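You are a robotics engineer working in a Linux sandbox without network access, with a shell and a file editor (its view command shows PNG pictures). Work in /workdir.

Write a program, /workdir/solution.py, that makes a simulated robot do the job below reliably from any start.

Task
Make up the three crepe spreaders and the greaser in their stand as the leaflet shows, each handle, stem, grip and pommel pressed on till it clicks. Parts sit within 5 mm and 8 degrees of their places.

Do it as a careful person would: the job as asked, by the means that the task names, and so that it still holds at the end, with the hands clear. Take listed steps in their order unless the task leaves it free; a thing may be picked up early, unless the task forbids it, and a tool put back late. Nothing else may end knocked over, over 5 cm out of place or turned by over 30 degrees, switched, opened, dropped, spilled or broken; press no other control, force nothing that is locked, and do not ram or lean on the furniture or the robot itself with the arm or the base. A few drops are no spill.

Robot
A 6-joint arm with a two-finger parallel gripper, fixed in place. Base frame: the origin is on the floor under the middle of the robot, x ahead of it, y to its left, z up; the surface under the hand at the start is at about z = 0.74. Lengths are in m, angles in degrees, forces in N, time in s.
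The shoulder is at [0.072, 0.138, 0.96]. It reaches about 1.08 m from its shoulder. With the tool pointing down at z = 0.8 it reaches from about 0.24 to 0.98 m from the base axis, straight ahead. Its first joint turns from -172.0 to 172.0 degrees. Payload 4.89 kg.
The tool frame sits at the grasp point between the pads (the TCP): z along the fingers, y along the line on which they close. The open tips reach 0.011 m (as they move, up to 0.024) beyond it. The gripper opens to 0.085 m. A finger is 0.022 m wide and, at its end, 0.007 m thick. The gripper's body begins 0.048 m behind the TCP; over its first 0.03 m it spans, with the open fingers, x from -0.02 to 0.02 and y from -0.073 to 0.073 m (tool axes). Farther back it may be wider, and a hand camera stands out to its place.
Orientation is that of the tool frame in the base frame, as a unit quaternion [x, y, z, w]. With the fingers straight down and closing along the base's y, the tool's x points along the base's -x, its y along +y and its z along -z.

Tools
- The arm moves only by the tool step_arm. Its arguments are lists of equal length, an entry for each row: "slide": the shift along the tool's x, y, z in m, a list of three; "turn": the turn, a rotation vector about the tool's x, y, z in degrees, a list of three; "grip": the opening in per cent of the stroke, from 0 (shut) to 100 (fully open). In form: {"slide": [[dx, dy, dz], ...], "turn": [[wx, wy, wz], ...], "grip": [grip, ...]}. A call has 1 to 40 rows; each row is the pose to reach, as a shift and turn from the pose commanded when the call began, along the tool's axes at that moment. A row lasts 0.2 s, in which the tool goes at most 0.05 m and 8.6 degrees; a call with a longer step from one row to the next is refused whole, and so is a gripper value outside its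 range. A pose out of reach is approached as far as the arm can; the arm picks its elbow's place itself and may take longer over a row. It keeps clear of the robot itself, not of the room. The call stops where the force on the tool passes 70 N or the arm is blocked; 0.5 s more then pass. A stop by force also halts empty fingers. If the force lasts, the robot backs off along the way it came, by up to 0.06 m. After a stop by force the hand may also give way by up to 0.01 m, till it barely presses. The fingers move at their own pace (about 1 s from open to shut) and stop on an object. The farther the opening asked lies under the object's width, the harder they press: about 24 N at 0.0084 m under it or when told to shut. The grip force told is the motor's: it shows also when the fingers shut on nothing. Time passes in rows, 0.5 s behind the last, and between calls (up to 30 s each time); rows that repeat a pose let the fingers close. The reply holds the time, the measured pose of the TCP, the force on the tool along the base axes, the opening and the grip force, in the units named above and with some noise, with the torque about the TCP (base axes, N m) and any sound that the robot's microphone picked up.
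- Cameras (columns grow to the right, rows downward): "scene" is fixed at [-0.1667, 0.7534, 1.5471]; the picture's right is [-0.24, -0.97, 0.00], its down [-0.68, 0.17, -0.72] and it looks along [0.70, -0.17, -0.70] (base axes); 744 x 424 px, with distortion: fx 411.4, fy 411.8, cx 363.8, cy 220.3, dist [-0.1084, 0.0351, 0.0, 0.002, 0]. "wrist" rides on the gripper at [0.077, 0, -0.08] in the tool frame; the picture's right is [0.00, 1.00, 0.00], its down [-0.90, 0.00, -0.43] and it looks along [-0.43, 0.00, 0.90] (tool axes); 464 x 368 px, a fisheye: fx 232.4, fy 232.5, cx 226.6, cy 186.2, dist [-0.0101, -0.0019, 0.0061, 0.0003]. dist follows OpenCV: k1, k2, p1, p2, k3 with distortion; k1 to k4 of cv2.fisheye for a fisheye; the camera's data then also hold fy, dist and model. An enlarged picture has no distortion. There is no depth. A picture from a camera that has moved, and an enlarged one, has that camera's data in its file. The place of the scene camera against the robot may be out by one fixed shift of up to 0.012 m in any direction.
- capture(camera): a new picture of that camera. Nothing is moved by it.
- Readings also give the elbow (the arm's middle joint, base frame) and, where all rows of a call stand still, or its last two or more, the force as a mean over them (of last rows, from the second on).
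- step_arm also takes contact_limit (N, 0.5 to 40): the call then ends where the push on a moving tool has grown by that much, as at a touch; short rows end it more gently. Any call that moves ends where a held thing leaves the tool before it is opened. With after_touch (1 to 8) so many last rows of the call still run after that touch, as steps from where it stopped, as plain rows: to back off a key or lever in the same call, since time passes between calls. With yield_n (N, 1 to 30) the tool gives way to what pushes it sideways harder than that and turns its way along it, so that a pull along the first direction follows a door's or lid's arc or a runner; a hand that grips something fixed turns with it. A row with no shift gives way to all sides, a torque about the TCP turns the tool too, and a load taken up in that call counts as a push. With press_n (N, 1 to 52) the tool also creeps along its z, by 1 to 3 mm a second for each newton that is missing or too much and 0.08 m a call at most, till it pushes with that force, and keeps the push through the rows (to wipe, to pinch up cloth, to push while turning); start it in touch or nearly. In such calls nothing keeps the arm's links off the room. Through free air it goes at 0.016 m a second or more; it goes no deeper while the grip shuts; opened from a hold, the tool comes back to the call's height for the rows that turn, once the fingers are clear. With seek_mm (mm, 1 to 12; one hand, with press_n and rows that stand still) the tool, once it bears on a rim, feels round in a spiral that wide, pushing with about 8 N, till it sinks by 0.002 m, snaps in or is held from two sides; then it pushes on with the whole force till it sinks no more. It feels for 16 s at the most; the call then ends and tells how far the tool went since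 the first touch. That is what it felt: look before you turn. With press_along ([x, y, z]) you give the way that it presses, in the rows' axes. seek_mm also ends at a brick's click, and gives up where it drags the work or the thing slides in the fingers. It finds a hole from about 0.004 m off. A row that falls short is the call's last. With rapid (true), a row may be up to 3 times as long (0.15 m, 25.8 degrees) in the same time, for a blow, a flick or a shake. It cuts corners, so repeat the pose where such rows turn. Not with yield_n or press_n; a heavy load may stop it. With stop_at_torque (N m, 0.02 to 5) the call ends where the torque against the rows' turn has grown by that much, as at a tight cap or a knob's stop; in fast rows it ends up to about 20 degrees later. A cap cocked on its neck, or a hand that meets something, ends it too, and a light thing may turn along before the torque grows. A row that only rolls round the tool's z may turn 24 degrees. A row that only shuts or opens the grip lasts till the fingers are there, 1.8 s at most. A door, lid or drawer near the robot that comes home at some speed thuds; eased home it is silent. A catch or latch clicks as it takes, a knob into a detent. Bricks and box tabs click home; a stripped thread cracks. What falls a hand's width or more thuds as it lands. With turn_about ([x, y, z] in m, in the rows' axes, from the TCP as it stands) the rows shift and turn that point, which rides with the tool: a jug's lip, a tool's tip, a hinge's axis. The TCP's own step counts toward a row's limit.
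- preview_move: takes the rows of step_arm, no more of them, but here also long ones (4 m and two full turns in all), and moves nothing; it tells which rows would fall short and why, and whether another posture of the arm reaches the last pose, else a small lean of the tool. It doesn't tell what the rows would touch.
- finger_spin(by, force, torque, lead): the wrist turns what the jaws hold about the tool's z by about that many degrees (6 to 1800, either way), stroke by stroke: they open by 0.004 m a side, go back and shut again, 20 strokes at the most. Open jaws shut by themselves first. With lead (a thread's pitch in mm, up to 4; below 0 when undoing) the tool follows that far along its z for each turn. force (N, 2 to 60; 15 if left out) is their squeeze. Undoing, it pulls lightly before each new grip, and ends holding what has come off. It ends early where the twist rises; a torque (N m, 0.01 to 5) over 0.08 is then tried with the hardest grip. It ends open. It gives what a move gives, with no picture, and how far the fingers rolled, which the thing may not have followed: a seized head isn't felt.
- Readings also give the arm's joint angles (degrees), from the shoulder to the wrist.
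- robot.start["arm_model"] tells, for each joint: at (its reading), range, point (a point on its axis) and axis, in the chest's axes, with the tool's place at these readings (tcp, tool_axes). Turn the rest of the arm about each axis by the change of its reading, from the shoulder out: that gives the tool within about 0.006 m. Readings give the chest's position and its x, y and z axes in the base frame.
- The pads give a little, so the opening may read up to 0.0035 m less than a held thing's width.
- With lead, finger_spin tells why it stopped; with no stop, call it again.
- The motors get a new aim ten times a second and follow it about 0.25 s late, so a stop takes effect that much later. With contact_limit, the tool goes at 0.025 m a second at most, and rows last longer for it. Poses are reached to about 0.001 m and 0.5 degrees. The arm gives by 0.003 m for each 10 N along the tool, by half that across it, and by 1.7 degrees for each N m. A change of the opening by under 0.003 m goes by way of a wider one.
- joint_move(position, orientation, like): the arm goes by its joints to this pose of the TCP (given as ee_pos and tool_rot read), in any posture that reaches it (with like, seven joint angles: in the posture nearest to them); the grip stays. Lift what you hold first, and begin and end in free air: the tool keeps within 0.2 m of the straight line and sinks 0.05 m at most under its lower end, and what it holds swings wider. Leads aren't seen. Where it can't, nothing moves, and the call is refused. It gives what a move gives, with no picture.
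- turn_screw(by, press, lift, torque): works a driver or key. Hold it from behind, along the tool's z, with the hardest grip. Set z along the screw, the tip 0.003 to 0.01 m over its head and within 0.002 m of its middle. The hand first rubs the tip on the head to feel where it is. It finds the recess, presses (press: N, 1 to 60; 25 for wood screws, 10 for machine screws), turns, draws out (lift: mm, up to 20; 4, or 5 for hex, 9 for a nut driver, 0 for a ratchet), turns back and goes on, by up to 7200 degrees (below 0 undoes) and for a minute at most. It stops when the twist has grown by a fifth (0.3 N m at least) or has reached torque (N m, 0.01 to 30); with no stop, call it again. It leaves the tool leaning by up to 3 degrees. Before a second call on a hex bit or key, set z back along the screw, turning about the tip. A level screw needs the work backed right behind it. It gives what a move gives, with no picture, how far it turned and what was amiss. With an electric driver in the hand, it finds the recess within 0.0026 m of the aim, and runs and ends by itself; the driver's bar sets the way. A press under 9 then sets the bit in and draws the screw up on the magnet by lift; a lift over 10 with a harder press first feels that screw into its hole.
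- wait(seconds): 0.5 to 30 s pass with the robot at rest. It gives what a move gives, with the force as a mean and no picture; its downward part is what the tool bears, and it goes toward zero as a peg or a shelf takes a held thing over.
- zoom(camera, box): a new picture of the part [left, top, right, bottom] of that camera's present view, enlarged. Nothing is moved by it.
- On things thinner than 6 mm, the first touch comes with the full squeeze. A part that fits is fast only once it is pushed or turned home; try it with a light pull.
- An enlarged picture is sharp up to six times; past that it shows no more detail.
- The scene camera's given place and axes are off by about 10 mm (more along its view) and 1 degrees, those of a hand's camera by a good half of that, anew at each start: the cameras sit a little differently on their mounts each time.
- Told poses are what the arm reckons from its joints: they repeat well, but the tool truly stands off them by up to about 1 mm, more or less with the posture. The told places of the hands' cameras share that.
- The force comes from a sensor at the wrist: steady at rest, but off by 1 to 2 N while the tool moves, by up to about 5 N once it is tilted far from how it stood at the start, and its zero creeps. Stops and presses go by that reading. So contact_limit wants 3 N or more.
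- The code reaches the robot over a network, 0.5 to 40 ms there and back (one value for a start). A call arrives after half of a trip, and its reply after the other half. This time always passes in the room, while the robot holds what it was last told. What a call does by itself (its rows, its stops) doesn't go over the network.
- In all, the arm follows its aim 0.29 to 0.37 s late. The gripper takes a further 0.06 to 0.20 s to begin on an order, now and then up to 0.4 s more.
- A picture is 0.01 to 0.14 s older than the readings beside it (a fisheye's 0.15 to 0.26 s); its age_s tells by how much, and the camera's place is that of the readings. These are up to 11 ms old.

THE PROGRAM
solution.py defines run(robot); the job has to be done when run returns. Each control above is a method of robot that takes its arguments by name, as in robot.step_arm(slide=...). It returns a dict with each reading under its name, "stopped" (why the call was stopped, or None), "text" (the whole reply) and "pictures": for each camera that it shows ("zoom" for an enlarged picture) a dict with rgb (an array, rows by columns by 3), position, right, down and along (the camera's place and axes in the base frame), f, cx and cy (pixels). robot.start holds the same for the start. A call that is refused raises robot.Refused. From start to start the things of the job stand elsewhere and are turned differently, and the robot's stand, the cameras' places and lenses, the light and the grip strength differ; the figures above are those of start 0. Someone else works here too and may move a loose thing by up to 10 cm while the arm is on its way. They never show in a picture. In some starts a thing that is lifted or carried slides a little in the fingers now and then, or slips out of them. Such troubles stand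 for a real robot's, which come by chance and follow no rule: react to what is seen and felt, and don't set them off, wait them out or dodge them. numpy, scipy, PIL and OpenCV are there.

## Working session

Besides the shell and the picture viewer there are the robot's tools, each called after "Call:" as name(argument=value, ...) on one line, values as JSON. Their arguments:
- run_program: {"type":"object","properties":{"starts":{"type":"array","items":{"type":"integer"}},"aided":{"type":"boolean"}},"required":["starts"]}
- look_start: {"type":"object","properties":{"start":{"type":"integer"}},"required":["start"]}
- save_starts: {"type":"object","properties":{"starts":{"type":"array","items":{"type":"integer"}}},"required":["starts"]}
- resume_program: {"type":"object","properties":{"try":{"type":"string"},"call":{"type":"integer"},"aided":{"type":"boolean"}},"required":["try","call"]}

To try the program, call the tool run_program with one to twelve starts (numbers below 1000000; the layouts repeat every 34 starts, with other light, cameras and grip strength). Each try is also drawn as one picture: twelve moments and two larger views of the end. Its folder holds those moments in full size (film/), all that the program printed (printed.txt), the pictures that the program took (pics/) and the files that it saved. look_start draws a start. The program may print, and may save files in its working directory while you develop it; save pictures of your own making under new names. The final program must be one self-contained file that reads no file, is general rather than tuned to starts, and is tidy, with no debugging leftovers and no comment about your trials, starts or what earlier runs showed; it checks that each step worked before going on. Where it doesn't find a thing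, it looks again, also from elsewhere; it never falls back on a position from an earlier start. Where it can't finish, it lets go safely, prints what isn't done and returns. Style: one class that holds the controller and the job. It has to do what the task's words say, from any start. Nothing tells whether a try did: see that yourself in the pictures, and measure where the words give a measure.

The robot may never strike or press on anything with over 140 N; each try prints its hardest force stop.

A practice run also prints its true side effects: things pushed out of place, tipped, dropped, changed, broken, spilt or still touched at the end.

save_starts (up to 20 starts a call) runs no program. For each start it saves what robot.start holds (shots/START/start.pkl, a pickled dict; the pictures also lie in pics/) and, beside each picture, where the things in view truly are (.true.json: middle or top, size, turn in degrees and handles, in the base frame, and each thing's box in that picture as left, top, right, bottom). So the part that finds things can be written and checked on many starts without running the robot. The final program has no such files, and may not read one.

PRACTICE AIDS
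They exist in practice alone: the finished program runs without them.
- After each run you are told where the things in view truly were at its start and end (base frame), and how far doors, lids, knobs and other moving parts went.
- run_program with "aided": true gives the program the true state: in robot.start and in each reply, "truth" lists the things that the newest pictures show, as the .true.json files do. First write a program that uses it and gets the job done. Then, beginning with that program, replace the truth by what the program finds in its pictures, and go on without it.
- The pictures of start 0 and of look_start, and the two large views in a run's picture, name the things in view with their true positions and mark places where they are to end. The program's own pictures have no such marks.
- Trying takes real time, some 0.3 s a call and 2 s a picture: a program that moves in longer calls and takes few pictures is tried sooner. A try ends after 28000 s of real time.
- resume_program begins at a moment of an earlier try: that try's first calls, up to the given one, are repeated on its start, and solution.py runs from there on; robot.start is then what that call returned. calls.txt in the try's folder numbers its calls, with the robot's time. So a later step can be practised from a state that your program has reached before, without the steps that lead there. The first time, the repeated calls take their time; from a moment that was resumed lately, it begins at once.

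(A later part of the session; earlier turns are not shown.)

```bash
cd /workdir && cat src/job0.py src/plan.py
```

```text
# ---------------------------------------------------------------- the controller and the job

class Job:
    def __init__(self, robot):
        self.robot = robot
        self.arm = self.measure_arm()
        self.stand, self.rack, self.leaflet = new_fixtures()
        self.parts = new_parts(self.stand)
        for part in self.parts:
            part.on = self.rack if rack_seats(part) else None
        self.things = [self.stand, self.rack, self.leaflet] + self.parts
        self.table_z = 0.74
        self.unexplored = [(frame([0, 0, self.table_z]), np.array([2, 2, 0.27]), 0.0)]
        self.held = self.hold = self.span = None
        self.stances = {}
        self.opening = STROKE
        self.clicks = 0
        self.note(robot.start)
        self.fisheye = robot.start['pictures']['wrist']
        tool = frame(self.T[:3, 3], np.dot(robot.start['arm_model']['tool_axes'], robot.start['chest axes']).T)
        self.lens = np.linalg.inv(tool) @ place_of(self.fisheye)
        self.mount = np.eye(4)
        self.table = None
        self.overviews = []

    # ------------------------------------------------------------ moving

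    def note(self, reply):
        self.T = frame(reply['ee_pos'], Rot.from_quat(reply['tool_rot']).as_matrix())
        self.width = reply['grip_width']
        self.bumped = 'passed its limit' in str(reply.get('stopped'))
        self.clicks += str(reply.get('heard')).count('snap')
        return reply

    def follow(self, poses, **options):
        """Takes the tool through close poses; tells whether it got to the last one without a stop."""
        while len(poses):
            steps = []
            for a, b in zip([self.T, *poses], poses):
                far, angle = apart(a, b)
                count = int(max(far / 0.046, angle / 7.8)) + 1
                steps += between(a, b, np.arange(1, count + 1) / count)
            rows = np.linalg.inv(self.T) @ steps[:40]
            turns = Rot.from_matrix(rows[:, :3, :3]).as_rotvec(degrees=True)
            count = int((np.maximum.accumulate(np.linalg.norm(turns, axis=1)) < 150).sum())
            reply = self.note(self.robot.step_arm(slide=rows[:count, :3, 3].tolist(), turn=turns[:count].tolist(),
                                                  grip=[100 * self.opening / STROKE] * count, **options))
            self.check_hold()
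            if reply['stopped']:
                return False
            poses = steps[count:]
        return True

    def check_hold(self):
        """Breaks off what is being done if the part has slipped out of the fingers."""
        part = self.held
        if part is not None and self.width < LEAST_SPAN * self.span:
            part.T, self.held = self.T @ self.hold, None
            self.forget(part, 2)
            raise InterruptedError(f'The {part.name} slipped out of the fingers.')

    def slide(self, goal, step, rest=0, **options):
        far, angle = apart(self.T, goal)
        count = int(max(far / step, angle / 4)) + 1
        return self.follow(between(self.T, goal, [*np.arange(1, count + 1) / count] + [1] * rest), **options)

    def settle(self, goal, within=0.0003):
        """Goes straight to a near pose, and corrects what the motors leave over."""
        for _ in range(4):
            far, angle = apart(self.T, goal)
            if (far < within and angle < 600 * within) or not self.slide(goal, 0.01, rest=1):
                break

    def fingers(self, opening):
        self.opening = opening
        self.follow([self.T])

    def course(self, goal, height, detour=None):
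        """Rows from here up to a height, round the first joint or by a detour, and down to the goal."""
        ends = np.stack([self.T, goal])
        x, y, z = (ends[:, :3, 3] - self.arm.pivot * [1, 1, 0]).T
        azimuth = np.degrees(np.arctan2(y, x))
        first, last = np.c_[azimuth, np.hypot(x, y), z, np.einsum('nij,nj->ni', turn(UP, -azimuth), ends[:, :3, 2]),
                            self.roll_of(ends, self.posture(ends[:, :3, 3], ends[:, :3, 2]))]
        knots = [first, first.copy(), last.copy(), last]
        knots[1][2], knots[2][2] = max(height, z[0]), max(height, z[1])
        if detour is not None:
            knots.insert(2, first + (last - first) * detour.share)
            knots[2][:3] = self.azimuth(detour.point), detour.radius, knots[1][2]
        rows, pace = [], 0.04 if self.held is None else 0.025
        for a, b in zip(knots, knots[1:]):
            d = abs(b - a)
            far = np.linalg.norm([np.radians(d[0]) * max(a[1], b[1]), d[1], d[2]])
            angle = np.degrees(np.linalg.norm(d[3:6])) * 1.5 + abs(b[0] - a[0] - b[6] + a[6]) + d[0] / 3
            count = int(np.ceil(1.5 * max(far / pace, angle / 7) - 0.01))
            t = np.arange(1, count + 1)[:, None] / max(count, 1)
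            rows.append(a + (b - a) * t * t * (3 - 2 * t))
        rows = np.concatenate(rows + [[last, last]])
        R = turn(UP, rows[:, 0])
        p = self.arm.pivot * [1, 1, 0] + R[:, :, 0] * rows[:, 1:2] + UP * rows[:, 2:3]
        axis = np.einsum('nij,nj->ni', R, rows[:, 3:6] / np.linalg.norm(rows[:, 3:6], axis=1)[:, None])
        for _ in range(4):
            joints = self.posture(p, axis)
            p = p - joints.out * np.maximum(joints.excess - 0.0004, 0)[:, None]
        roll = np.radians(rows[:, 6:])
        across = np.cross(joints.fore_axis, axis) * np.sin(roll) - joints.fore_axis * np.cos(roll)
        return np.stack([frame(at, np.c_[x, np.cross(z, x), z]) for at, x, z in zip(p, across, axis)])

    def balls(self, opening=None):
        """Balls round the hand and what it holds."""
        if self.held is None:
            opening = max(self.width, opening or 0)
            return hand_balls(min(opening, STROKE), tip_reach(min(self.width, self.opening)))
        load = balls_of(self.held)
        return np.r_[hand_balls(self.span, tip_reach(self.span)), np.c_[carry(self.hold, load[:, :3]), load[:, 3]]]

    def detours(self, goal):
        """Points over the open table by which a held part can go round things and stay low, the nearest first."""
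        start, way = self.T[:3, 3], (goal[:3, 3] - self.T[:3, 3]) * [1, 1, 0]
        if self.held is None or np.linalg.norm(way) < 0.12:
            return []
        aside, detours = np.cross(UP, way) / np.linalg.norm(way), []
        for off, share in product((0, 0.06, -0.06, 0.12, -0.12, 0.18, -0.18), (0.5, 0.75, 0.25, 1.0, 0.0)):
            point = start + way * share + aside * off
            radius = np.linalg.norm((point - self.arm.pivot)[:2])
            if radius > 0.4 and self.open_table(point, 0.08) > 0.5:
                detours.append(NS(point=point, share=share, radius=radius))
        return detours

    def route(self, goal, opening=None):
        """The lowest course to the goal that keeps clear of everything, or None."""
        balls, solids = self.balls(opening), self.solids()
        ends = self.room(np.stack([self.T, goal]), balls, solids, False)
        blind = any(thing.T is None for thing in self.things)
        best, lowest = (-np.inf, None), goal[2, 3] if blind else min(self.T[2, 3], goal[2, 3])
        for height, detour in product(lowest + np.arange(0, 0.45, 0.025), [None] + self.detours(goal)):
            rows = self.course(goal, height, detour)
            poses = np.concatenate([between(a, b, [0.5, 1]) for a, b in zip([self.T, *rows], rows)])
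            wanted, least = 0.018, 0.003
            for end, gap in zip((self.T, goal), ends):
                off = poses - end
                wanted = np.minimum(wanted, gap - 0.002 + 0.1 * np.linalg.norm(off[:, :3, 3], axis=1))
                # A tight place is only entered or left straight from above.
                plumb = (abs(off[:, :2, 3]).max(1) < 0.002) & (abs(off[:, :3, :3]).max((1, 2)) < 0.02)
                least = np.where(plumb, np.minimum(least, gap - 0.002), least)
            gaps = self.room(poses, balls, solids, False)
            spare = (gaps - wanted).min()
            if spare > best[0] + 0.0005 and (gaps > least).all():
                best = (spare, rows)
            if best[0] >= 0:
                break
        return best[1]

    def travel(self, goal, opening=None):
        """Goes to a pose in free air; tells whether it arrived. Out of a tight place, the fingers open afterwards."""
        for _ in range(3):
            rows = self.route(goal, opening)
            if rows is None:
                arrived = opening is not None and opening > self.opening and self.travel(goal)
                if arrived:
                    self.fingers(opening)
                return arrived
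            self.opening = self.opening if opening is None else opening
            self.follow(rows)
            if self.bumped:
                raise RuntimeError('the arm ran into something that it had not seen')
            far, angle = apart(self.T, goal)
            if far < 0.006 and angle < 2:
                return True
        return False

    # ------------------------------------------------------------ the arm's reach and room

    def measure_arm(self):
        start = self.robot.start
        model = start['arm_model']
        points, side = np.array(model['point']), np.array(model['axis'][1])
        across = (points - points[0]) @ side
        flat = points - np.outer(across, side)
        return NS(pivot=points[0] + start['chest position'], upper=np.linalg.norm(flat[3] - flat[1]),
                  fore=np.linalg.norm(flat[4] - flat[3]), upper_side=across[1], fore_side=across[3],
                  wrist_side=across[5], wrist=0.1, tool=np.linalg.norm(points[6] - model['tcp']) + 0.1,
                  roll=model['range'][6][1] - 6)

    def posture(self, p, z):
        """The arm's joints for tool places p and tool axes z; excess is how far they lie out of reach."""
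        arm = self.arm
        wrist = p - arm.tool * z
        rel = wrist - arm.pivot
        pan = np.arctan2(rel[:, 1], rel[:, 0]) - np.arcsin(np.minimum(1, arm.wrist_side / np.hypot(*rel[:, :2].T)))
        out = np.stack([np.cos(pan), np.sin(pan), 0 * pan], 1)
        side = np.cross(UP, out)
        fore_axis = np.cross(z, side)
        swing = np.linalg.norm(fore_axis, axis=1)
        fore_axis /= swing[:, None] + 1e-9
        knuckle = wrist - arm.wrist * fore_axis
        r, h = ((knuckle - arm.pivot) * out).sum(1), knuckle[:, 2] - arm.pivot[2]
        longest = (arm.upper + arm.fore) * np.cos(np.radians(LEAST_BEND / 2))
        bend = np.arccos(np.clip((r * r + h * h - arm.upper ** 2 - arm.fore ** 2) / (2 * arm.upper * arm.fore), -1, 1))
        lift = np.arctan2(r, h) - np.arctan2(arm.fore * np.sin(bend), arm.upper + arm.fore * np.cos(bend))
        elbow = arm.pivot + arm.upper * (np.sin(lift)[:, None] * out + np.cos(lift)[:, None] * UP)
        return NS(out=out, side=side, fore_axis=fore_axis, wrist=wrist, knuckle=knuckle, elbow=elbow,
                  excess=r - np.sqrt(np.maximum(longest ** 2 - h * h, 0)), cramped=(r < 0.2) | (swing < 0.35))

    def roll_of(self, poses, joints):
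        x, z = poses[:, :3, 0], poses[:, :3, 2]
        return np.degrees(np.arctan2((np.cross(x, joints.fore_axis) * z).sum(1), -(joints.fore_axis * x).sum(1)))

    def room(self, poses, balls, solids, strict=True):
        """For each tool pose the gap that hand and arm leave to the table and the solids; -1 if out of reach."""
        arm = self.arm
        j = self.posture(poses[:, :3, 3], poses[:, :3, 2])
        ok = (j.excess < 0.0005) & ~j.cramped & (abs(self.roll_of(poses, j)) < arm.roll) if strict else j.excess < 0.003
        hand = np.einsum('nij,kj->nki', poses[ok, :3, :3], balls[:, :3]) + poses[ok, None, :3, 3]
        wrist, knuckle, elbow, side, axis = (a[ok, None] for a in (j.wrist, j.knuckle, j.elbow, j.side, j.fore_axis))
        fore_end = knuckle + (arm.fore_side - arm.wrist_side) * side
        links = [(wrist, knuckle - 0.025 * axis, 5, 0.053), (knuckle, fore_end - 0.015 * side, 6, 0.053),
                 (fore_end, elbow + arm.fore_side * side, 12, 0.056), (elbow, elbow + 0.15 * side, 4, 0.075),
                 (elbow + arm.upper_side * side, arm.pivot + arm.upper_side * side, 10, 0.066)]
        limbs = np.concatenate([a + (b - a) * np.linspace(0, 1, n)[:, None] for a, b, n, _ in links], 1)
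        centres = np.concatenate([hand, limbs], 1)
        radii = np.concatenate([balls[:, 3]] + [np.full(n, r) for _, _, n, r in links])
        gap = np.full(len(poses), -1.0)
        gap[ok] = np.min([gap_to(solids, centres, radii), gap_to(self.unexplored, hand, balls[:, 3]),
                          (centres[..., 2] - radii).min(-1) - self.table_z], 0)
        return gap

    def solids(self, moved=None):
        """All that stands on the table, with the things in moved at other poses."""
        poses = [(thing, (moved or {}).get(thing.name, thing.T)) for thing in self.things if thing is not self.held]
        return [solid for thing, T in poses if T is not None for solid in solids_of(thing, T)]

    # ------------------------------------------------------------ choosing grasps

    def seat_of(self, part):
        """Where a part belongs; it stands square to the stand however its base is seen to lean."""
        seat = part.base.T @ part.seat
        return frame(seat[:3, 3], turn(UP, yaw_of(seat)))

    def stance(self, part, T, G, width, solids, daring=0.0, spare=FINGER_GAP):
        """The best tool pose that holds a part at T with the grasp G, and what it costs (None: there is none).

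        daring is how far the margin round the hand may be cut into, spare how much wider than the part it opens.
        """
        poses = T @ SPINS[::1 if part.round else len(SPINS) // 2] @ G
        slant = abs(poses[:, 2, 1])
        poses = poses[(poses[:, 2, 2] < -0.35) & (slant < min(slant.min() + 0.1, 0.75))]
        balls = hand_balls(width + spare, tip_reach(width))
        gap = np.ones(len(poses))
        for rise in np.linspace(0, HOVER, 4):
            if len(poses):
                gap = np.minimum(gap, self.room(raised(poses, rise), balls, solids))
                poses, gap = poses[gap > -daring], gap[gap > -daring]
        if not len(poses):
            return None, np.inf
        wide = self.room(poses, balls[balls[:, 3] > 0.01], solids)
        joints = self.posture(poses[:, :3, 3], poses[:, :3, 2])
        cost = (np.maximum(0.015 - wide, 0) * 120 - np.minimum(gap, 0) * 1000 + abs(poses[:, 2, 1]) * 10
                + np.maximum(joints.excess + 0.012, 0) * 50 + abs(self.roll_of(poses, joints)) / 300
                + np.maximum(poses[:, 2, 2] + 0.7, 0) * 12)
        return poses[cost.argmin()], cost.min()

    def plan_move(self, part, start, goal, daring, limit=np.inf):
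        """The cheapest grasp under the cost limit that serves at the start and at the goal (if given); or None."""
        spares = (FINGER_GAP / 2 if daring else FINGER_GAP, FINGER_GAP)
        ends = [(T, spare, self.solids({part.name: T}), self.stances.setdefault((T.tobytes(), daring, spare), {}))
                for T, spare in zip((start, goal), spares) if T is not None]
        best = None
        for k, grasp in enumerate(part.grasps):
            if grasp.cost >= limit:
                break
            cost, poses = grasp.cost, []
            for T, spare, solids, known in ends:
                if cost < limit:
                    if k not in known:
                        known[k] = self.stance(part, T, grasp.G, grasp.width, solids, daring, spare)
                    poses.append(known[k][0])
                    cost += known[k][1]
            if cost < limit:
                best = NS(pick=poses[0], width=grasp.width, opening=grasp.width + spares[0], cost=cost, daring=daring)
                limit = cost
        return best
```

```bash
cd /workdir && cat src/see.py
```

```text
    # ------------------------------------------------------------ looking

    def view_of(self, picture):
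        """A picture of the hand's camera, with the corrected place of that camera and a mask of the hand."""
        rgb = picture['rgb'].astype(np.float32)
        self.T = place_of(picture) @ np.linalg.inv(self.lens)
        if self.table is None:
            self.table = table_tint(rgb)
        view = NS(told=place_of(picture), T=place_of(picture) @ self.mount, f=picture['f'], dist=None, rgb=rgb,
                  centre=np.array([picture['cx'], picture['cy']]), table=self.table, tint=None)
        hand = [cloud for play in (-0.003, 0.002) for cloud in hand_clouds(np.clip(self.width + play, 0, STROKE))]
        view.hand = paint(view, [carry(self.T, cloud) for cloud in hand], 2)
        return view

    def look(self, points, margin):
        """An enlarged picture of the hand's camera that takes in some points with a margin (m)."""
        q = carry(np.linalg.inv(self.T @ self.lens @ self.mount), np.reshape(points, (-1, 3)))
        depth = np.maximum(q[:, 2:], 0.3 * np.linalg.norm(q, axis=1)[:, None])
        low, high = ((q[:, :2] - margin) / depth).min(0), ((q[:, :2] + margin) / depth).max(0)
        spare = np.maximum(0.12 - (high - low) / 2, 0)
        low, high = np.clip(low - spare, -1.1, 0.7), np.clip(high + spare, -0.7, 1.1)
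        boxes = []
        for corners in (np.array([low, high]), np.array([[low[0], high[1]], [high[0], low[1]]])):
            r = np.linalg.norm(corners, axis=1)[:, None] + 1e-9
            uv = corners / r * np.arctan(r) * self.fisheye['f'] + [self.fisheye['cx'], self.fisheye['cy']]
            boxes.append(np.clip([uv.min(0), uv.max(0)], 0, self.fisheye['rgb'].shape[1::-1]))
        box = min(boxes, key=lambda corners: np.ptp(corners, axis=0).max())
        reply = self.robot.zoom(camera='wrist', box=[int(v) for v in box.ravel()])
        return self.view_of(reply['pictures']['zoom'])

    def azimuth(self, point):
        return np.degrees(np.arctan2(point[1] - self.arm.pivot[1], point[0] - self.arm.pivot[0]))

    def spot(self, azimuth, radius):
        return np.r_[(self.arm.pivot + turn(UP, azimuth)[:, 0] * radius)[:2], self.table_z]

    def open_table(self, point, radius):
        """The share of a ring round a point that has been seen as table top."""
        ring = np.r_[point[:2], self.table_z] + turn(UP, np.arange(0, 360, 30))[:, :, 0] * radius
        return np.any([sample(top, project(view, ring)) > 0.5 for view, top in self.overviews], 0).mean()

    def face(self, point, distance, headings, slopes):
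        """Brings the camera to look at a point from the first free one of some sides; tells whether it got there."""
        for slope, heading in product(slopes, headings):
            R, opening = tool_axes(heading, slope - 12), None if self.held else STROKE
            pose = frame(point - tool_axes(heading, slope)[:, 2] * distance - R @ self.lens[:3, 3], R)
            if self.room(pose[None], self.balls(opening), self.solids())[0] > 0.015 and self.travel(pose, opening):
                return True
        return False

    def over_stand(self, thing, T):
        """Whether all of a thing is over the stand's top."""
        corners = carry(np.linalg.inv(self.stand.T) @ T, thing.cloud)
        return thing is not self.stand and bool((abs(corners[:, :2]) < self.stand.cloud.max(0)[:2]).all())

    def over_rack(self, thing, T):
        """Whether a thing stands in the rack or lies on it."""
        if thing is self.rack or self.rack.T is None:
            return False
        middle = carry(np.linalg.inv(self.rack.T) @ T, thing.middle)
        return bool((abs(middle[:2]) < self.rack.cloud.max(0)[:2] + 0.005).all())

    def floor_of(self, thing, T=None):
        """The height below which a thing may be sunk in what it stands in."""
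        T, on = thing.T if T is None else T, thing.on
        if on is None and self.over_stand(thing, T):
            on = self.stand
        if on is None or on.T is None or thing.kind in ('grip', 'pommel'):
            return -np.inf
        return min(carry(on.T, UP * on.height)[2] + 0.001, carry(T, thing.cloud)[:, 2].max() - 0.005)

    def covers(self, view, thing, T):
        """The pieces of other things that may hide a thing in a picture."""
        foot = max(self.floor_of(thing, T), carry(T, thing.cloud)[:, 2].min())
        far = np.linalg.norm(carry(T, thing.middle)[:2] - view.T[:2, 3])
        pieces = clouds_of(self.held, self.T @ self.hold) if self.held not in (None, thing) else []
        for other in self.things:
            flush = thing.kind == 'puck' and other.on is thing
            if other.T is not None and not flush and not any(other is skip for skip in (thing, thing.on, self.held)):
                nearer = np.linalg.norm(carry(other.T, other.middle)[:2] - view.T[:2, 3]) < far + 0.005
                for cloud in clouds_of(other, floor=self.floor_of(other)):
                    if cloud[:, 2].max() > foot + 0.002 and (nearer or cloud[:, 2].min() > foot + 0.005):
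                        pieces.append(cloud)
        return pieces

    def blends(self, thing):
        """The pieces of other things against which a wooden part's edges cannot be told."""
        if thing.colour != 'wood':
            return []
        return [cloud for other in self.things if other.colour == 'wood' and other.T is not None
                and other is not thing for cloud in clouds_of(other, floor=self.floor_of(other))]

    def hiders(self, view, thing, T):
        """The pieces of other things that hide a thing's edges; the rack's wood is darker than the parts'."""
        return self.covers(view, thing, T) + ([] if self.over_rack(thing, T) else self.blends(thing))

    def shift(self, thing, T):
        """Notes a new pose of a thing, and of all that it bears."""
        for other in self.things:
            if other.on is thing and other.T is not None and thing.T is not None:
                self.shift(other, T @ np.linalg.inv(thing.T) @ other.T)
        thing.T = T

    def examine(self, view, thing, T, reach, rise=0.0003, lean=0.2):
        """Fits a thing that stands near T, and rates the fit."""
        covers, floor = self.covers(view, thing, T), self.floor_of(thing, T)
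        unclear = covers + self.blends(thing)
        spin = 0 if thing.round and abs(T[2, 2]) > 0.98 else np.degrees(reach / min(0.07, 0.7 * np.ptp(thing.cloud)))
        about = frame(T[:3, 3]) if thing.on is not None else None
        result = fit([(view, self.hiders(view, thing, T))], thing, T, [reach, reach, rise, lean, lean, spin], reach,
                     floor, about)
        result.fill, result.shown = agreement(view, thing, result.T, unclear, floor)
        if result.shown < 0.3 and result.count > 80 and self.over_rack(thing, T):
            result.fill, result.shown = result.share - 0.3, 0.3
        result.hole = hollow(view, thing, result.T, unclear) if result.shown else 0.0
        if result.shown and thing.on is not None and thing.on.hole:
            result.hole = -max(hollow(view, thing.on, thing.on.T, covers), 0)
        least = 0.8 if thing is self.stand else 0.4 if thing.colour == 'steel' and thing.on is None else 0.55
        result.good = result.share > least and result.count > 40 and (result.fill > 0.3 or thing.on is not None)
        return result

    def measure(self, thing, view=None, reach=0.005, **slack):
        """Looks at a thing where it is believed to be and notes its pose; tells whether it was there."""
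        view = view or self.look(np.concatenate(clouds_of(thing, floor=self.floor_of(thing))), 0.012)
        for span in (reach, 2.5 * reach):
            result = self.examine(view, thing, thing.T, span, **slack)
            if result.good:
                self.shift(thing, result.T)
                return True
        return False

    def turns_out_upended(self, part):
        """Sees whether the puck, whose two faces are much alike, lies the other way up than believed, and notes it."""
        if part.kind != 'puck' or abs(part.T[2, 2]) < 0.98:
            return False
        radius = face_radius(self.look(carry(part.T, part.cloud), 0.012), part)
        if radius is None or (radius > PUCK_FACE) == (part.T[2, 2] > 0):
            return False
        part.T, part.on = upended(part, part.T), None
        return True

    # ------------------------------------------------------------ finding things

    def guess_stand(self):
        """Where the fixed camera sees the stand, or None."""
        picture = self.robot.capture(camera='scene')['pictures']['scene']
        rgb = picture['rgb'].astype(np.float32)
        view = NS(T=place_of(picture), f=picture['f'], centre=np.array([picture['cx'], picture['cy']]), rgb=rgb,
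                  dist=picture['dist'], table=table_tint(rgb), hand=np.zeros(rgb.shape[:2], np.uint8), tint=None)
        T = spot_stand(view, self.arm.pivot, 1.1, self.table_z) if view.table is not None else None
        return None if T is None else T[:3, 3]

    def find_stand(self):
        guesses = [self.guess_stand()] + [self.spot(azimuth, 0.65) for azimuth in (0, 30, -30, 60, -60, 90, -90)]
        for point in guesses:
            if point is None or not self.face(point, 0.52, [self.azimuth(point)], (15, 25, 35)):
                continue
            view = self.look(point, 0.3)
            T = spot_stand(view, point, 0.3, self.table_z) if view.table is not None else None
            if T is not None:
                angles = yaw_of(T) + np.add.outer([0, 180], np.arange(-12, 13, 3)).ravel()
                T = match_stand(view, T[:3, 3], 0.04, self.table_z, angles)
            if T is not None:
                self.shift(self.stand, T)
                if self.measure(self.stand, self.look(carry(T, self.stand.cloud), 0.02), rise=0.02, lean=2):
                    T = self.stand.T
                    self.shift(self.stand, frame([*T[:2, 3], self.table_z], turn(UP, yaw_of(T))))
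                    return
        raise RuntimeError('the stand was not found')

    def find_leaflet(self):
        """Finds the leaflet, which is the one tall thing in the hand's way."""
        for side in (0, 25, -25):
            azimuth = self.azimuth(self.stand.T[:3, 3]) + side
            point = self.spot(azimuth, 0.98) + UP * 0.08
            if not self.face(point, 0.72, [azimuth], (48, 40)):
                continue
            view = self.look(point, 0.45)
            T = match_leaflet(view, point, 0.4, self.table_z, azimuth)
            if T is not None:
                results = [fit([(view, [])], self.leaflet, T @ frame([shift, 0, 0]), [0.02, 0.02, 0.01, 1, 1, 5], 0.02)
                           for shift in (0, -0.04, 0.04, -0.08, 0.08)]
                best = max(results, key=lambda result: result.share)
                if best.share > 0.6:
                    self.leaflet.T = frame([*best.T[:2, 3], self.table_z], turn(UP, yaw_of(best.T)))
                    return
        raise RuntimeError('the leaflet was not found')

    def calibrate(self):
        """Finds how the hand's camera really sits, from views of the stand from all round."""
        stand, sights = self.stand, []
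        centre = carry(stand.T, UP * STAND_TOP)
        sides = [(0, 38, 0.36), (75, 30, 0.34), (140, 12, 0.3), (0, 12, 0.46), (-140, 12, 0.3), (-75, 30, 0.34),
                 (0, 12, 0.31), (40, 20, 0.4), (-40, 20, 0.4), (100, 12, 0.33), (-100, 12, 0.33)]
        for heading, slope, far in sides:
            if len(sights) == 7:
                break
            if not self.face(centre, far, self.azimuth(centre) + heading * np.array([1, 0.85]), (slope, slope - 8)):
                continue
            view = self.look(carry(stand.T, stand.cloud), 0.02)
            T = match_stand(view, centre, 0.05, self.table_z, yaw_of(stand.T) + np.arange(-4, 5, 2))
            result = fit([(view, [])], stand, T, [0.01, 0.01, 0.02, 2, 2, 3], 0.008) if T is not None else None
            if result and result.share > 0.55:
                found = edges(view, stand, result.T, 0.001, view.hand)
                sights.append((view, carry(np.linalg.inv(result.T), found.points[found.good]),
                               found.at[found.good], found.normals[found.good]))
        if len(sights) < 4:
            raise RuntimeError('the stand was not seen well enough to gauge the camera')

        def poses(x):
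            return nudged(np.eye(4), x[:6], np.zeros(3)), nudged(stand.T, np.r_[x[6:9], 0, 0, x[9]], stand.T[:3, 3])

        def misfit(x):
            mount, T = poses(x)
            errors = [x / [0.02, 0.02, 0.02, 0.03, 0.03, 0.03, 0.1, 0.1, 0.001, 0.3]]
            for view, points, at, normals in sights:
                view.T = view.told @ mount
                errors.append(((project(view, carry(T, points)) - at) * normals).sum(1))
            return np.concatenate(errors)

        x = least_squares(misfit, np.zeros(10), loss='soft_l1', f_scale=0.5, x_scale=1e-3).x
        self.mount, stand.T = poses(x)
        self.table_z = stand.T[2, 3]

    def loose(self):
        """The things that stand free on the table, or have yet to be found."""
        return [thing for thing in [self.rack] + self.parts if thing.on is None and thing is not self.held]

    def forget(self, thing, doubts=1):
        """Notes that a thing is not where it was believed to be; from two doubts on, it may also have fallen over."""
        thing.last_seen, thing.last_axis = carry(thing.T, thing.middle), thing.T[:3, 2]
        thing.doubts += doubts
        for other in self.things:
            if other.on is thing:
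                other.T, other.last_seen = None, thing.last_seen
        thing.T, thing.on, thing.home = None, None, False

    def accounted(self, view, colour=None):
        """The mask of the hand and of the known things but the stand; or of those that can pass for a colour."""
        alike = GREYS if colour in GREYS else (colour,)
        known = [thing for thing in self.things if thing.T is not None and thing is not self.held
                 and thing is not self.stand and (colour is None or thing.colour in alike or thing is self.leaflet)]
        clouds = [cloud for thing in known for cloud in clouds_of(thing, floor=self.floor_of(thing))]
        return paint(view, clouds, 2) | view.hand

    def strange(self, view, colour):
        """Marks the colour wherever no known thing accounts for it."""
        image = colour_map(view, colour)
        if colour == 'steel':
            # The stand's sheen passes for dull steel.
            image = np.where(paint(view, clouds_of(self.stand), 2), colour_map(view, 'pale'), image)
        known = self.accounted(view, colour)
        if colour == 'wood' and self.rack.T is not None:
            # A part that lies on the rack is lighter than the rack's top.
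            top = paint(view, clouds_of(self.rack, floor=self.table_z + self.rack.height - 0.002), -2) > 0
            shade = view.tint[..., 2]
            if top.any():
                racked = paint(view, [cloud for part in self.parts if part.on is self.rack and part.T is not None
                                      for cloud in clouds_of(part)], 3)
                known[top & (shade > np.median(shade[top]) + 0.2) & (racked + view.hand == 0)] = 0
        return image * (1 - known)

    def patches(self, view, sought):
        """Each strange patch of colour on the table: which of the sought things it may be, and its corners."""
        known = paint(view, [cloud for thing in self.things if thing.T is not None and thing is not self.leaflet
                             for cloud in clouds_of(thing)], 2)
        backdrop = np.maximum(colour_map(view, 'table'), known)
        for colour in dict.fromkeys(thing.colour for thing in sought):
            for blob in sorted(blobs(self.strange(view, colour) > 0.5), key=lambda blob: -blob.area):
                rows, columns = np.nonzero(blob.mask)
                points = np.array([ground(view, pixel, self.table_z + 0.018)
                                   for pixel in product((columns.min(), columns.max()), (rows.min(), rows.max()))])
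                size = np.sqrt(blob.area) * np.linalg.norm(points.mean(0) - view.T[:3, 3]) / view.f
                things = [thing for thing in sought if thing.colour == colour and 0.5 < size / thing.size < 3.2]
                border = (cv2.dilate(blob.mask.astype(np.uint8), np.ones((13, 13))) > blob.mask) & (view.hand == 0)
                if not things or backdrop[border].mean() < 0.5 or self.strange(view, colour)[blob.mask].mean() < 0.4:
                    continue
                first = things[0]
                if first.kind in ('grip', 'pommel', 'puck'):
                    T = frame(ground(view, blob.middle, self.table_z + first.middle[2]) - first.middle)
                    if agreement(view, first, T)[0] < (0.3 if first.T is None else 0.5):
                        continue
                yield things, points, blob.mask[[0, -1]].any() or blob.mask[:, [0, -1]].any()

    def notice(self, view):
        """Brings what is known of the things that stand on the table in line with a wide picture."""
        for thing in self.loose():
            if thing.T is not None:
                fill, shown = agreement(view, thing, thing.T, self.covers(view, thing, thing.T))
                if shown > 0.6 and fill < 0.25:
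                    self.forget(thing)
        standing = [thing for thing in self.loose()
                    if thing is self.rack or (thing.doubts < 2 and not rack_seats(thing))]
        for things, points, cut in self.patches(view, standing):
            self.identify(self.look(points, 0.1 if cut else 0.025), things, points)

    def identify(self, view, things, points):
        """Finds out which things stand upright in a patch of colour between some points, and where."""
        centre, radius = points.mean(0), np.ptp(points[:, :2], axis=0).max() / 2
        while things:
            results = []
            for thing in things:
                T = self.guess(view, thing, centre, radius)
                result = None if T is None else self.examine(view, thing, T, 0.006)
                least = 0.55 if thing.kind in ('pommel', 'rack') else 0.72
                if result and result.share > least and result.fill > 0.55 and result.shown > 0.8 and result.hole >= 0:
                    results.append((result.share + result.fill + result.hole, thing, result.T))
            if not results:
                return
            _, thing, T = max(results, key=lambda result: result[0])
            self.shift(thing, T)
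            things = [other for other in things if other is not thing]

    def guess(self, view, thing, centre, radius):
        """Roughly where near centre a thing stands upright, or None."""
        image = self.strange(view, thing.colour)
        if thing is self.rack:
            image = np.maximum(image, self.strange(view, 'steel'))
        if not thing.round:
            return match_box(view, image, thing, centre, radius, self.table_z)
        found = blobs(cv2.morphologyEx(image, cv2.MORPH_CLOSE, np.ones((5, 5))) > 0.5)
        places = [ground(view, blob.middle, self.table_z + thing.middle[2])
                  for blob in sorted(found, key=lambda blob: -blob.area)]
        return next((frame(place - thing.middle) for place in places
                     if np.linalg.norm(place - centre) < radius + 0.02), None)

    def read_rack(self):
        """Looks at the rack from the side to tell which handle stands in which hole."""
        rack = self.rack
        racked = [part for part in self.parts if part.on is rack]
        centre = carry(rack.T, UP * 0.07)
        sides = sorted(yaw_of(rack.T) + np.array([90, -90, 60, -60, 120, -120]),
                       key=lambda heading: abs(wrap(heading - self.azimuth(centre))))
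        for side in sides:
            if all(part.T is not None for part in racked):
                return
            if not self.face(centre, 0.42, [side], (45, 35, 25)):
                continue
            view = self.look(carry(rack.T, np.r_[rack.cloud, [UP * 0.2]]), 0.02)
            looks = [self.examine(view, rack, rack.T @ frame(X * x), 0.004) for x in np.linspace(-0.024, 0.024, 7)]
            rack.T = max(looks, key=lambda look: look.share).T
            layouts = []
            for T, seats in product(rack.T @ SPINS[[0, 24]], product(*map(rack_seats, racked))):
                if len({seat[0, 3] for seat in seats}) == len(seats):
                    fills = [agreement(view, part, T @ seat, (), T[2, 3] + rack.height)[0]
                             for part, seat in zip(racked, seats)]
                    layouts.append((sum(fills), T, seats))
            _, rack.T, seats = max(layouts, key=lambda layout: layout[0])
            for part, seat in zip(racked, seats):
                part.T = rack.T @ seat
            for part in [part for part in racked if not self.measure(part, view, 0.002, lean=3)]:
                part.T = None
        for part in racked:
            if part.T is None:
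                part.on = None

    def seats_for(self, part):
        """The free seats that a part can stand in, its own first: each with the thing that it belongs to."""
        seats = [(part.base, self.seat_of(part))] if part.base is self.stand or part.base.home else []
        taken = [other.T[:2, 3] for other in self.parts if other.on is self.rack and other.T is not None]
        for T in [self.rack.T @ seat for seat in rack_seats(part) if self.rack.T is not None]:
            if all(np.linalg.norm(T[:2, 3] - place) > 0.02 for place in taken):
                seats.append((self.rack, T))
        return seats

    def settled(self, part, T):
        """What a part that is seen at T stands in (None: nothing), and its pose set true to what it rests on."""
        for on, seat in self.seats_for(part):
            off = T[:3, 3] - seat[:3, 3]
            if lean_of(T) < 12 and np.hypot(*off[:2]) < 0.007 and -0.005 < off[2] < part.depth - 0.004:
                return on, raised(T, -min(off[2], 0) if on is part.base else -off[2])
        R, middle = squared(part, T[:3, :3]), carry(T, part.middle)
        poses = [resting(part, R, np.r_[middle[:2], self.table_z + z])
                 for z in (0, self.rack.height if self.over_rack(part, T) else STAND_TOP)]
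        near = [pose for pose in poses if abs(carry(pose, part.middle)[2] - middle[2]) < 0.004]
        return None, near[0] if near else frame(middle - R @ part.middle, R)

    def study(self, parts, points):
        """Looks at a patch from several sides to find out which part it is and how it lies."""
        if not parts:
            return
        centre = points.mean(0)
        margin = max(np.ptp(part.cloud) for part in parts) / 2 + 0.03
        views = []
        for turned, slope in ((130, 36), (65, 40), (0, 14), (0, 46), (-65, 40), (-130, 36)):
            if self.face(centre, 0.42, self.azimuth(centre) + turned + np.array([0, -20, 20]), (slope, slope - 12)):
                views.append(self.look(np.r_[points, [centre + UP * margin]], margin))
        if len(views) > 2:
            self.recognise(parts, views, centre, np.ptp(points[:, :2], axis=0).max() / 2)

    def likely_poses(self, part, views, centre, radius):
        """Poses that a part near centre may have: as its patches suggest, at rest in the same place, or in a seat."""
        sights = [(view, self.strange(view, part.colour), self.accounted(view)) for view in views]
        matches = match_solid(sights, part, centre, radius, self.table_z)
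        poses = [T @ frame(UP * shift) for match in matches for T in (match, upended(part, match))
                 for shift in ((0, -0.012, 0.012) if rack_seats(part) else (0,))]
        middle = carry(matches[0], part.middle)
        for R in part.rests if part.round and part.kind != 'handle' else []:
            for heading in (0,) if abs(R[2, 2]) > 0.99 else range(0, 360, 20):
                poses.append(frame(middle - turn(UP, heading) @ R @ part.middle, turn(UP, heading) @ R))
        return poses + [raised(T, rise) for _, T in self.seats_for(part) for rise in (0, 0.005)
                        if np.linalg.norm((T[:3, 3] - centre)[:2]) < radius + 0.04]

    def recognise(self, parts, views, centre, radius):
        """Notes which of some parts the pictures show near centre, if any, and how it lies."""
        results = []
        for part in parts:
            for T in self.likely_poses(part, views, centre, radius):
                part.on, T = self.settled(part, T)
                T = fit([(view, self.hiders(view, part, T)) for view in views], part, T, [0.005] * 3 + [15] * 3, 0.004,
                        self.floor_of(part, T)).T
                part.on, T = self.settled(part, T)
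                looks = [self.examine(view, part, T, 0.0015) for view in views]
                share, fill, hole = np.average([(look.share, look.fill, look.hole) for look in looks], 0,
                                               [look.count * (look.shown > 0) + 1e-6 for look in looks])
                value = share + fill + hole / 2
                if share > 0.45 and fill > 0.4 and value > 1 and sum(look.count for look in looks) > 100:
                    value += 4 * np.ptp(part.cloud) + 0.15 * (part.on is not None)
                    results.append((value + 0.1 * (part.kind == 'puck') * T[:3, 2] @ part.last_axis, part, part.on, T))
                part.on = None
        if results:
            _, part, part.on, part.T = max(results, key=lambda result: result[0])

    def survey(self, wanted, near=None):
        """Looks over the table, from other sides too, till the wanted things are found."""
        middle = self.azimuth(self.stand.T[:3, 3])
        spots = [self.spot(middle + side, radius) for side, radius in
                 ((30, 0.58), (28, 0.86), (0, 0.86), (-28, 0.86), (-30, 0.58), (0, 0.45))]
        sights = []
        if near is not None:
            spots.sort(key=lambda spot: np.linalg.norm(spot - near))
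            sights = [(np.r_[near[:2], self.table_z], turned) for turned in (0, 60)]
        for point, turned in sights + [(spot, turned) for turned in (0, 70, -70) for spot in spots]:
            if all(thing.T is not None for thing in wanted):
                return
            if not self.face(point, 0.5, self.azimuth(point) + turned * np.array([1, 0.5]), (15, 25, 35, 5)):
                continue
            view = self.look(point, 0.28)
            self.overviews.append((view, colour_map(view, 'table')))
            self.notice(view)
            if self.rack.T is not None:
                self.read_rack()
            lost = [part for part in self.parts if part.T is None and (near is not None or turned)]
            leads = sorted(self.patches(view, lost), key=lambda lead: np.linalg.norm(lead[1].mean(0) - point))
            for parts, points, _ in leads:
                self.study([part for part in parts if part.T is None and part.on is None], points)
        missing = [thing.name for thing in wanted if thing.T is None]
        if missing:
            raise RuntimeError('not found: ' + ', '.join(missing))

    def search(self, part):
        """Finds a part again that has been lost: first where it was last seen, then everywhere."""
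        if part.T is None and part.on is None and part.doubts > 1:
            self.study([part], np.r_[part.last_seen[:2], self.table_z + 0.04] + np.outer([-0.05, 0.05], [1, 1, 0]))
        self.survey([part], part.last_seen)
```

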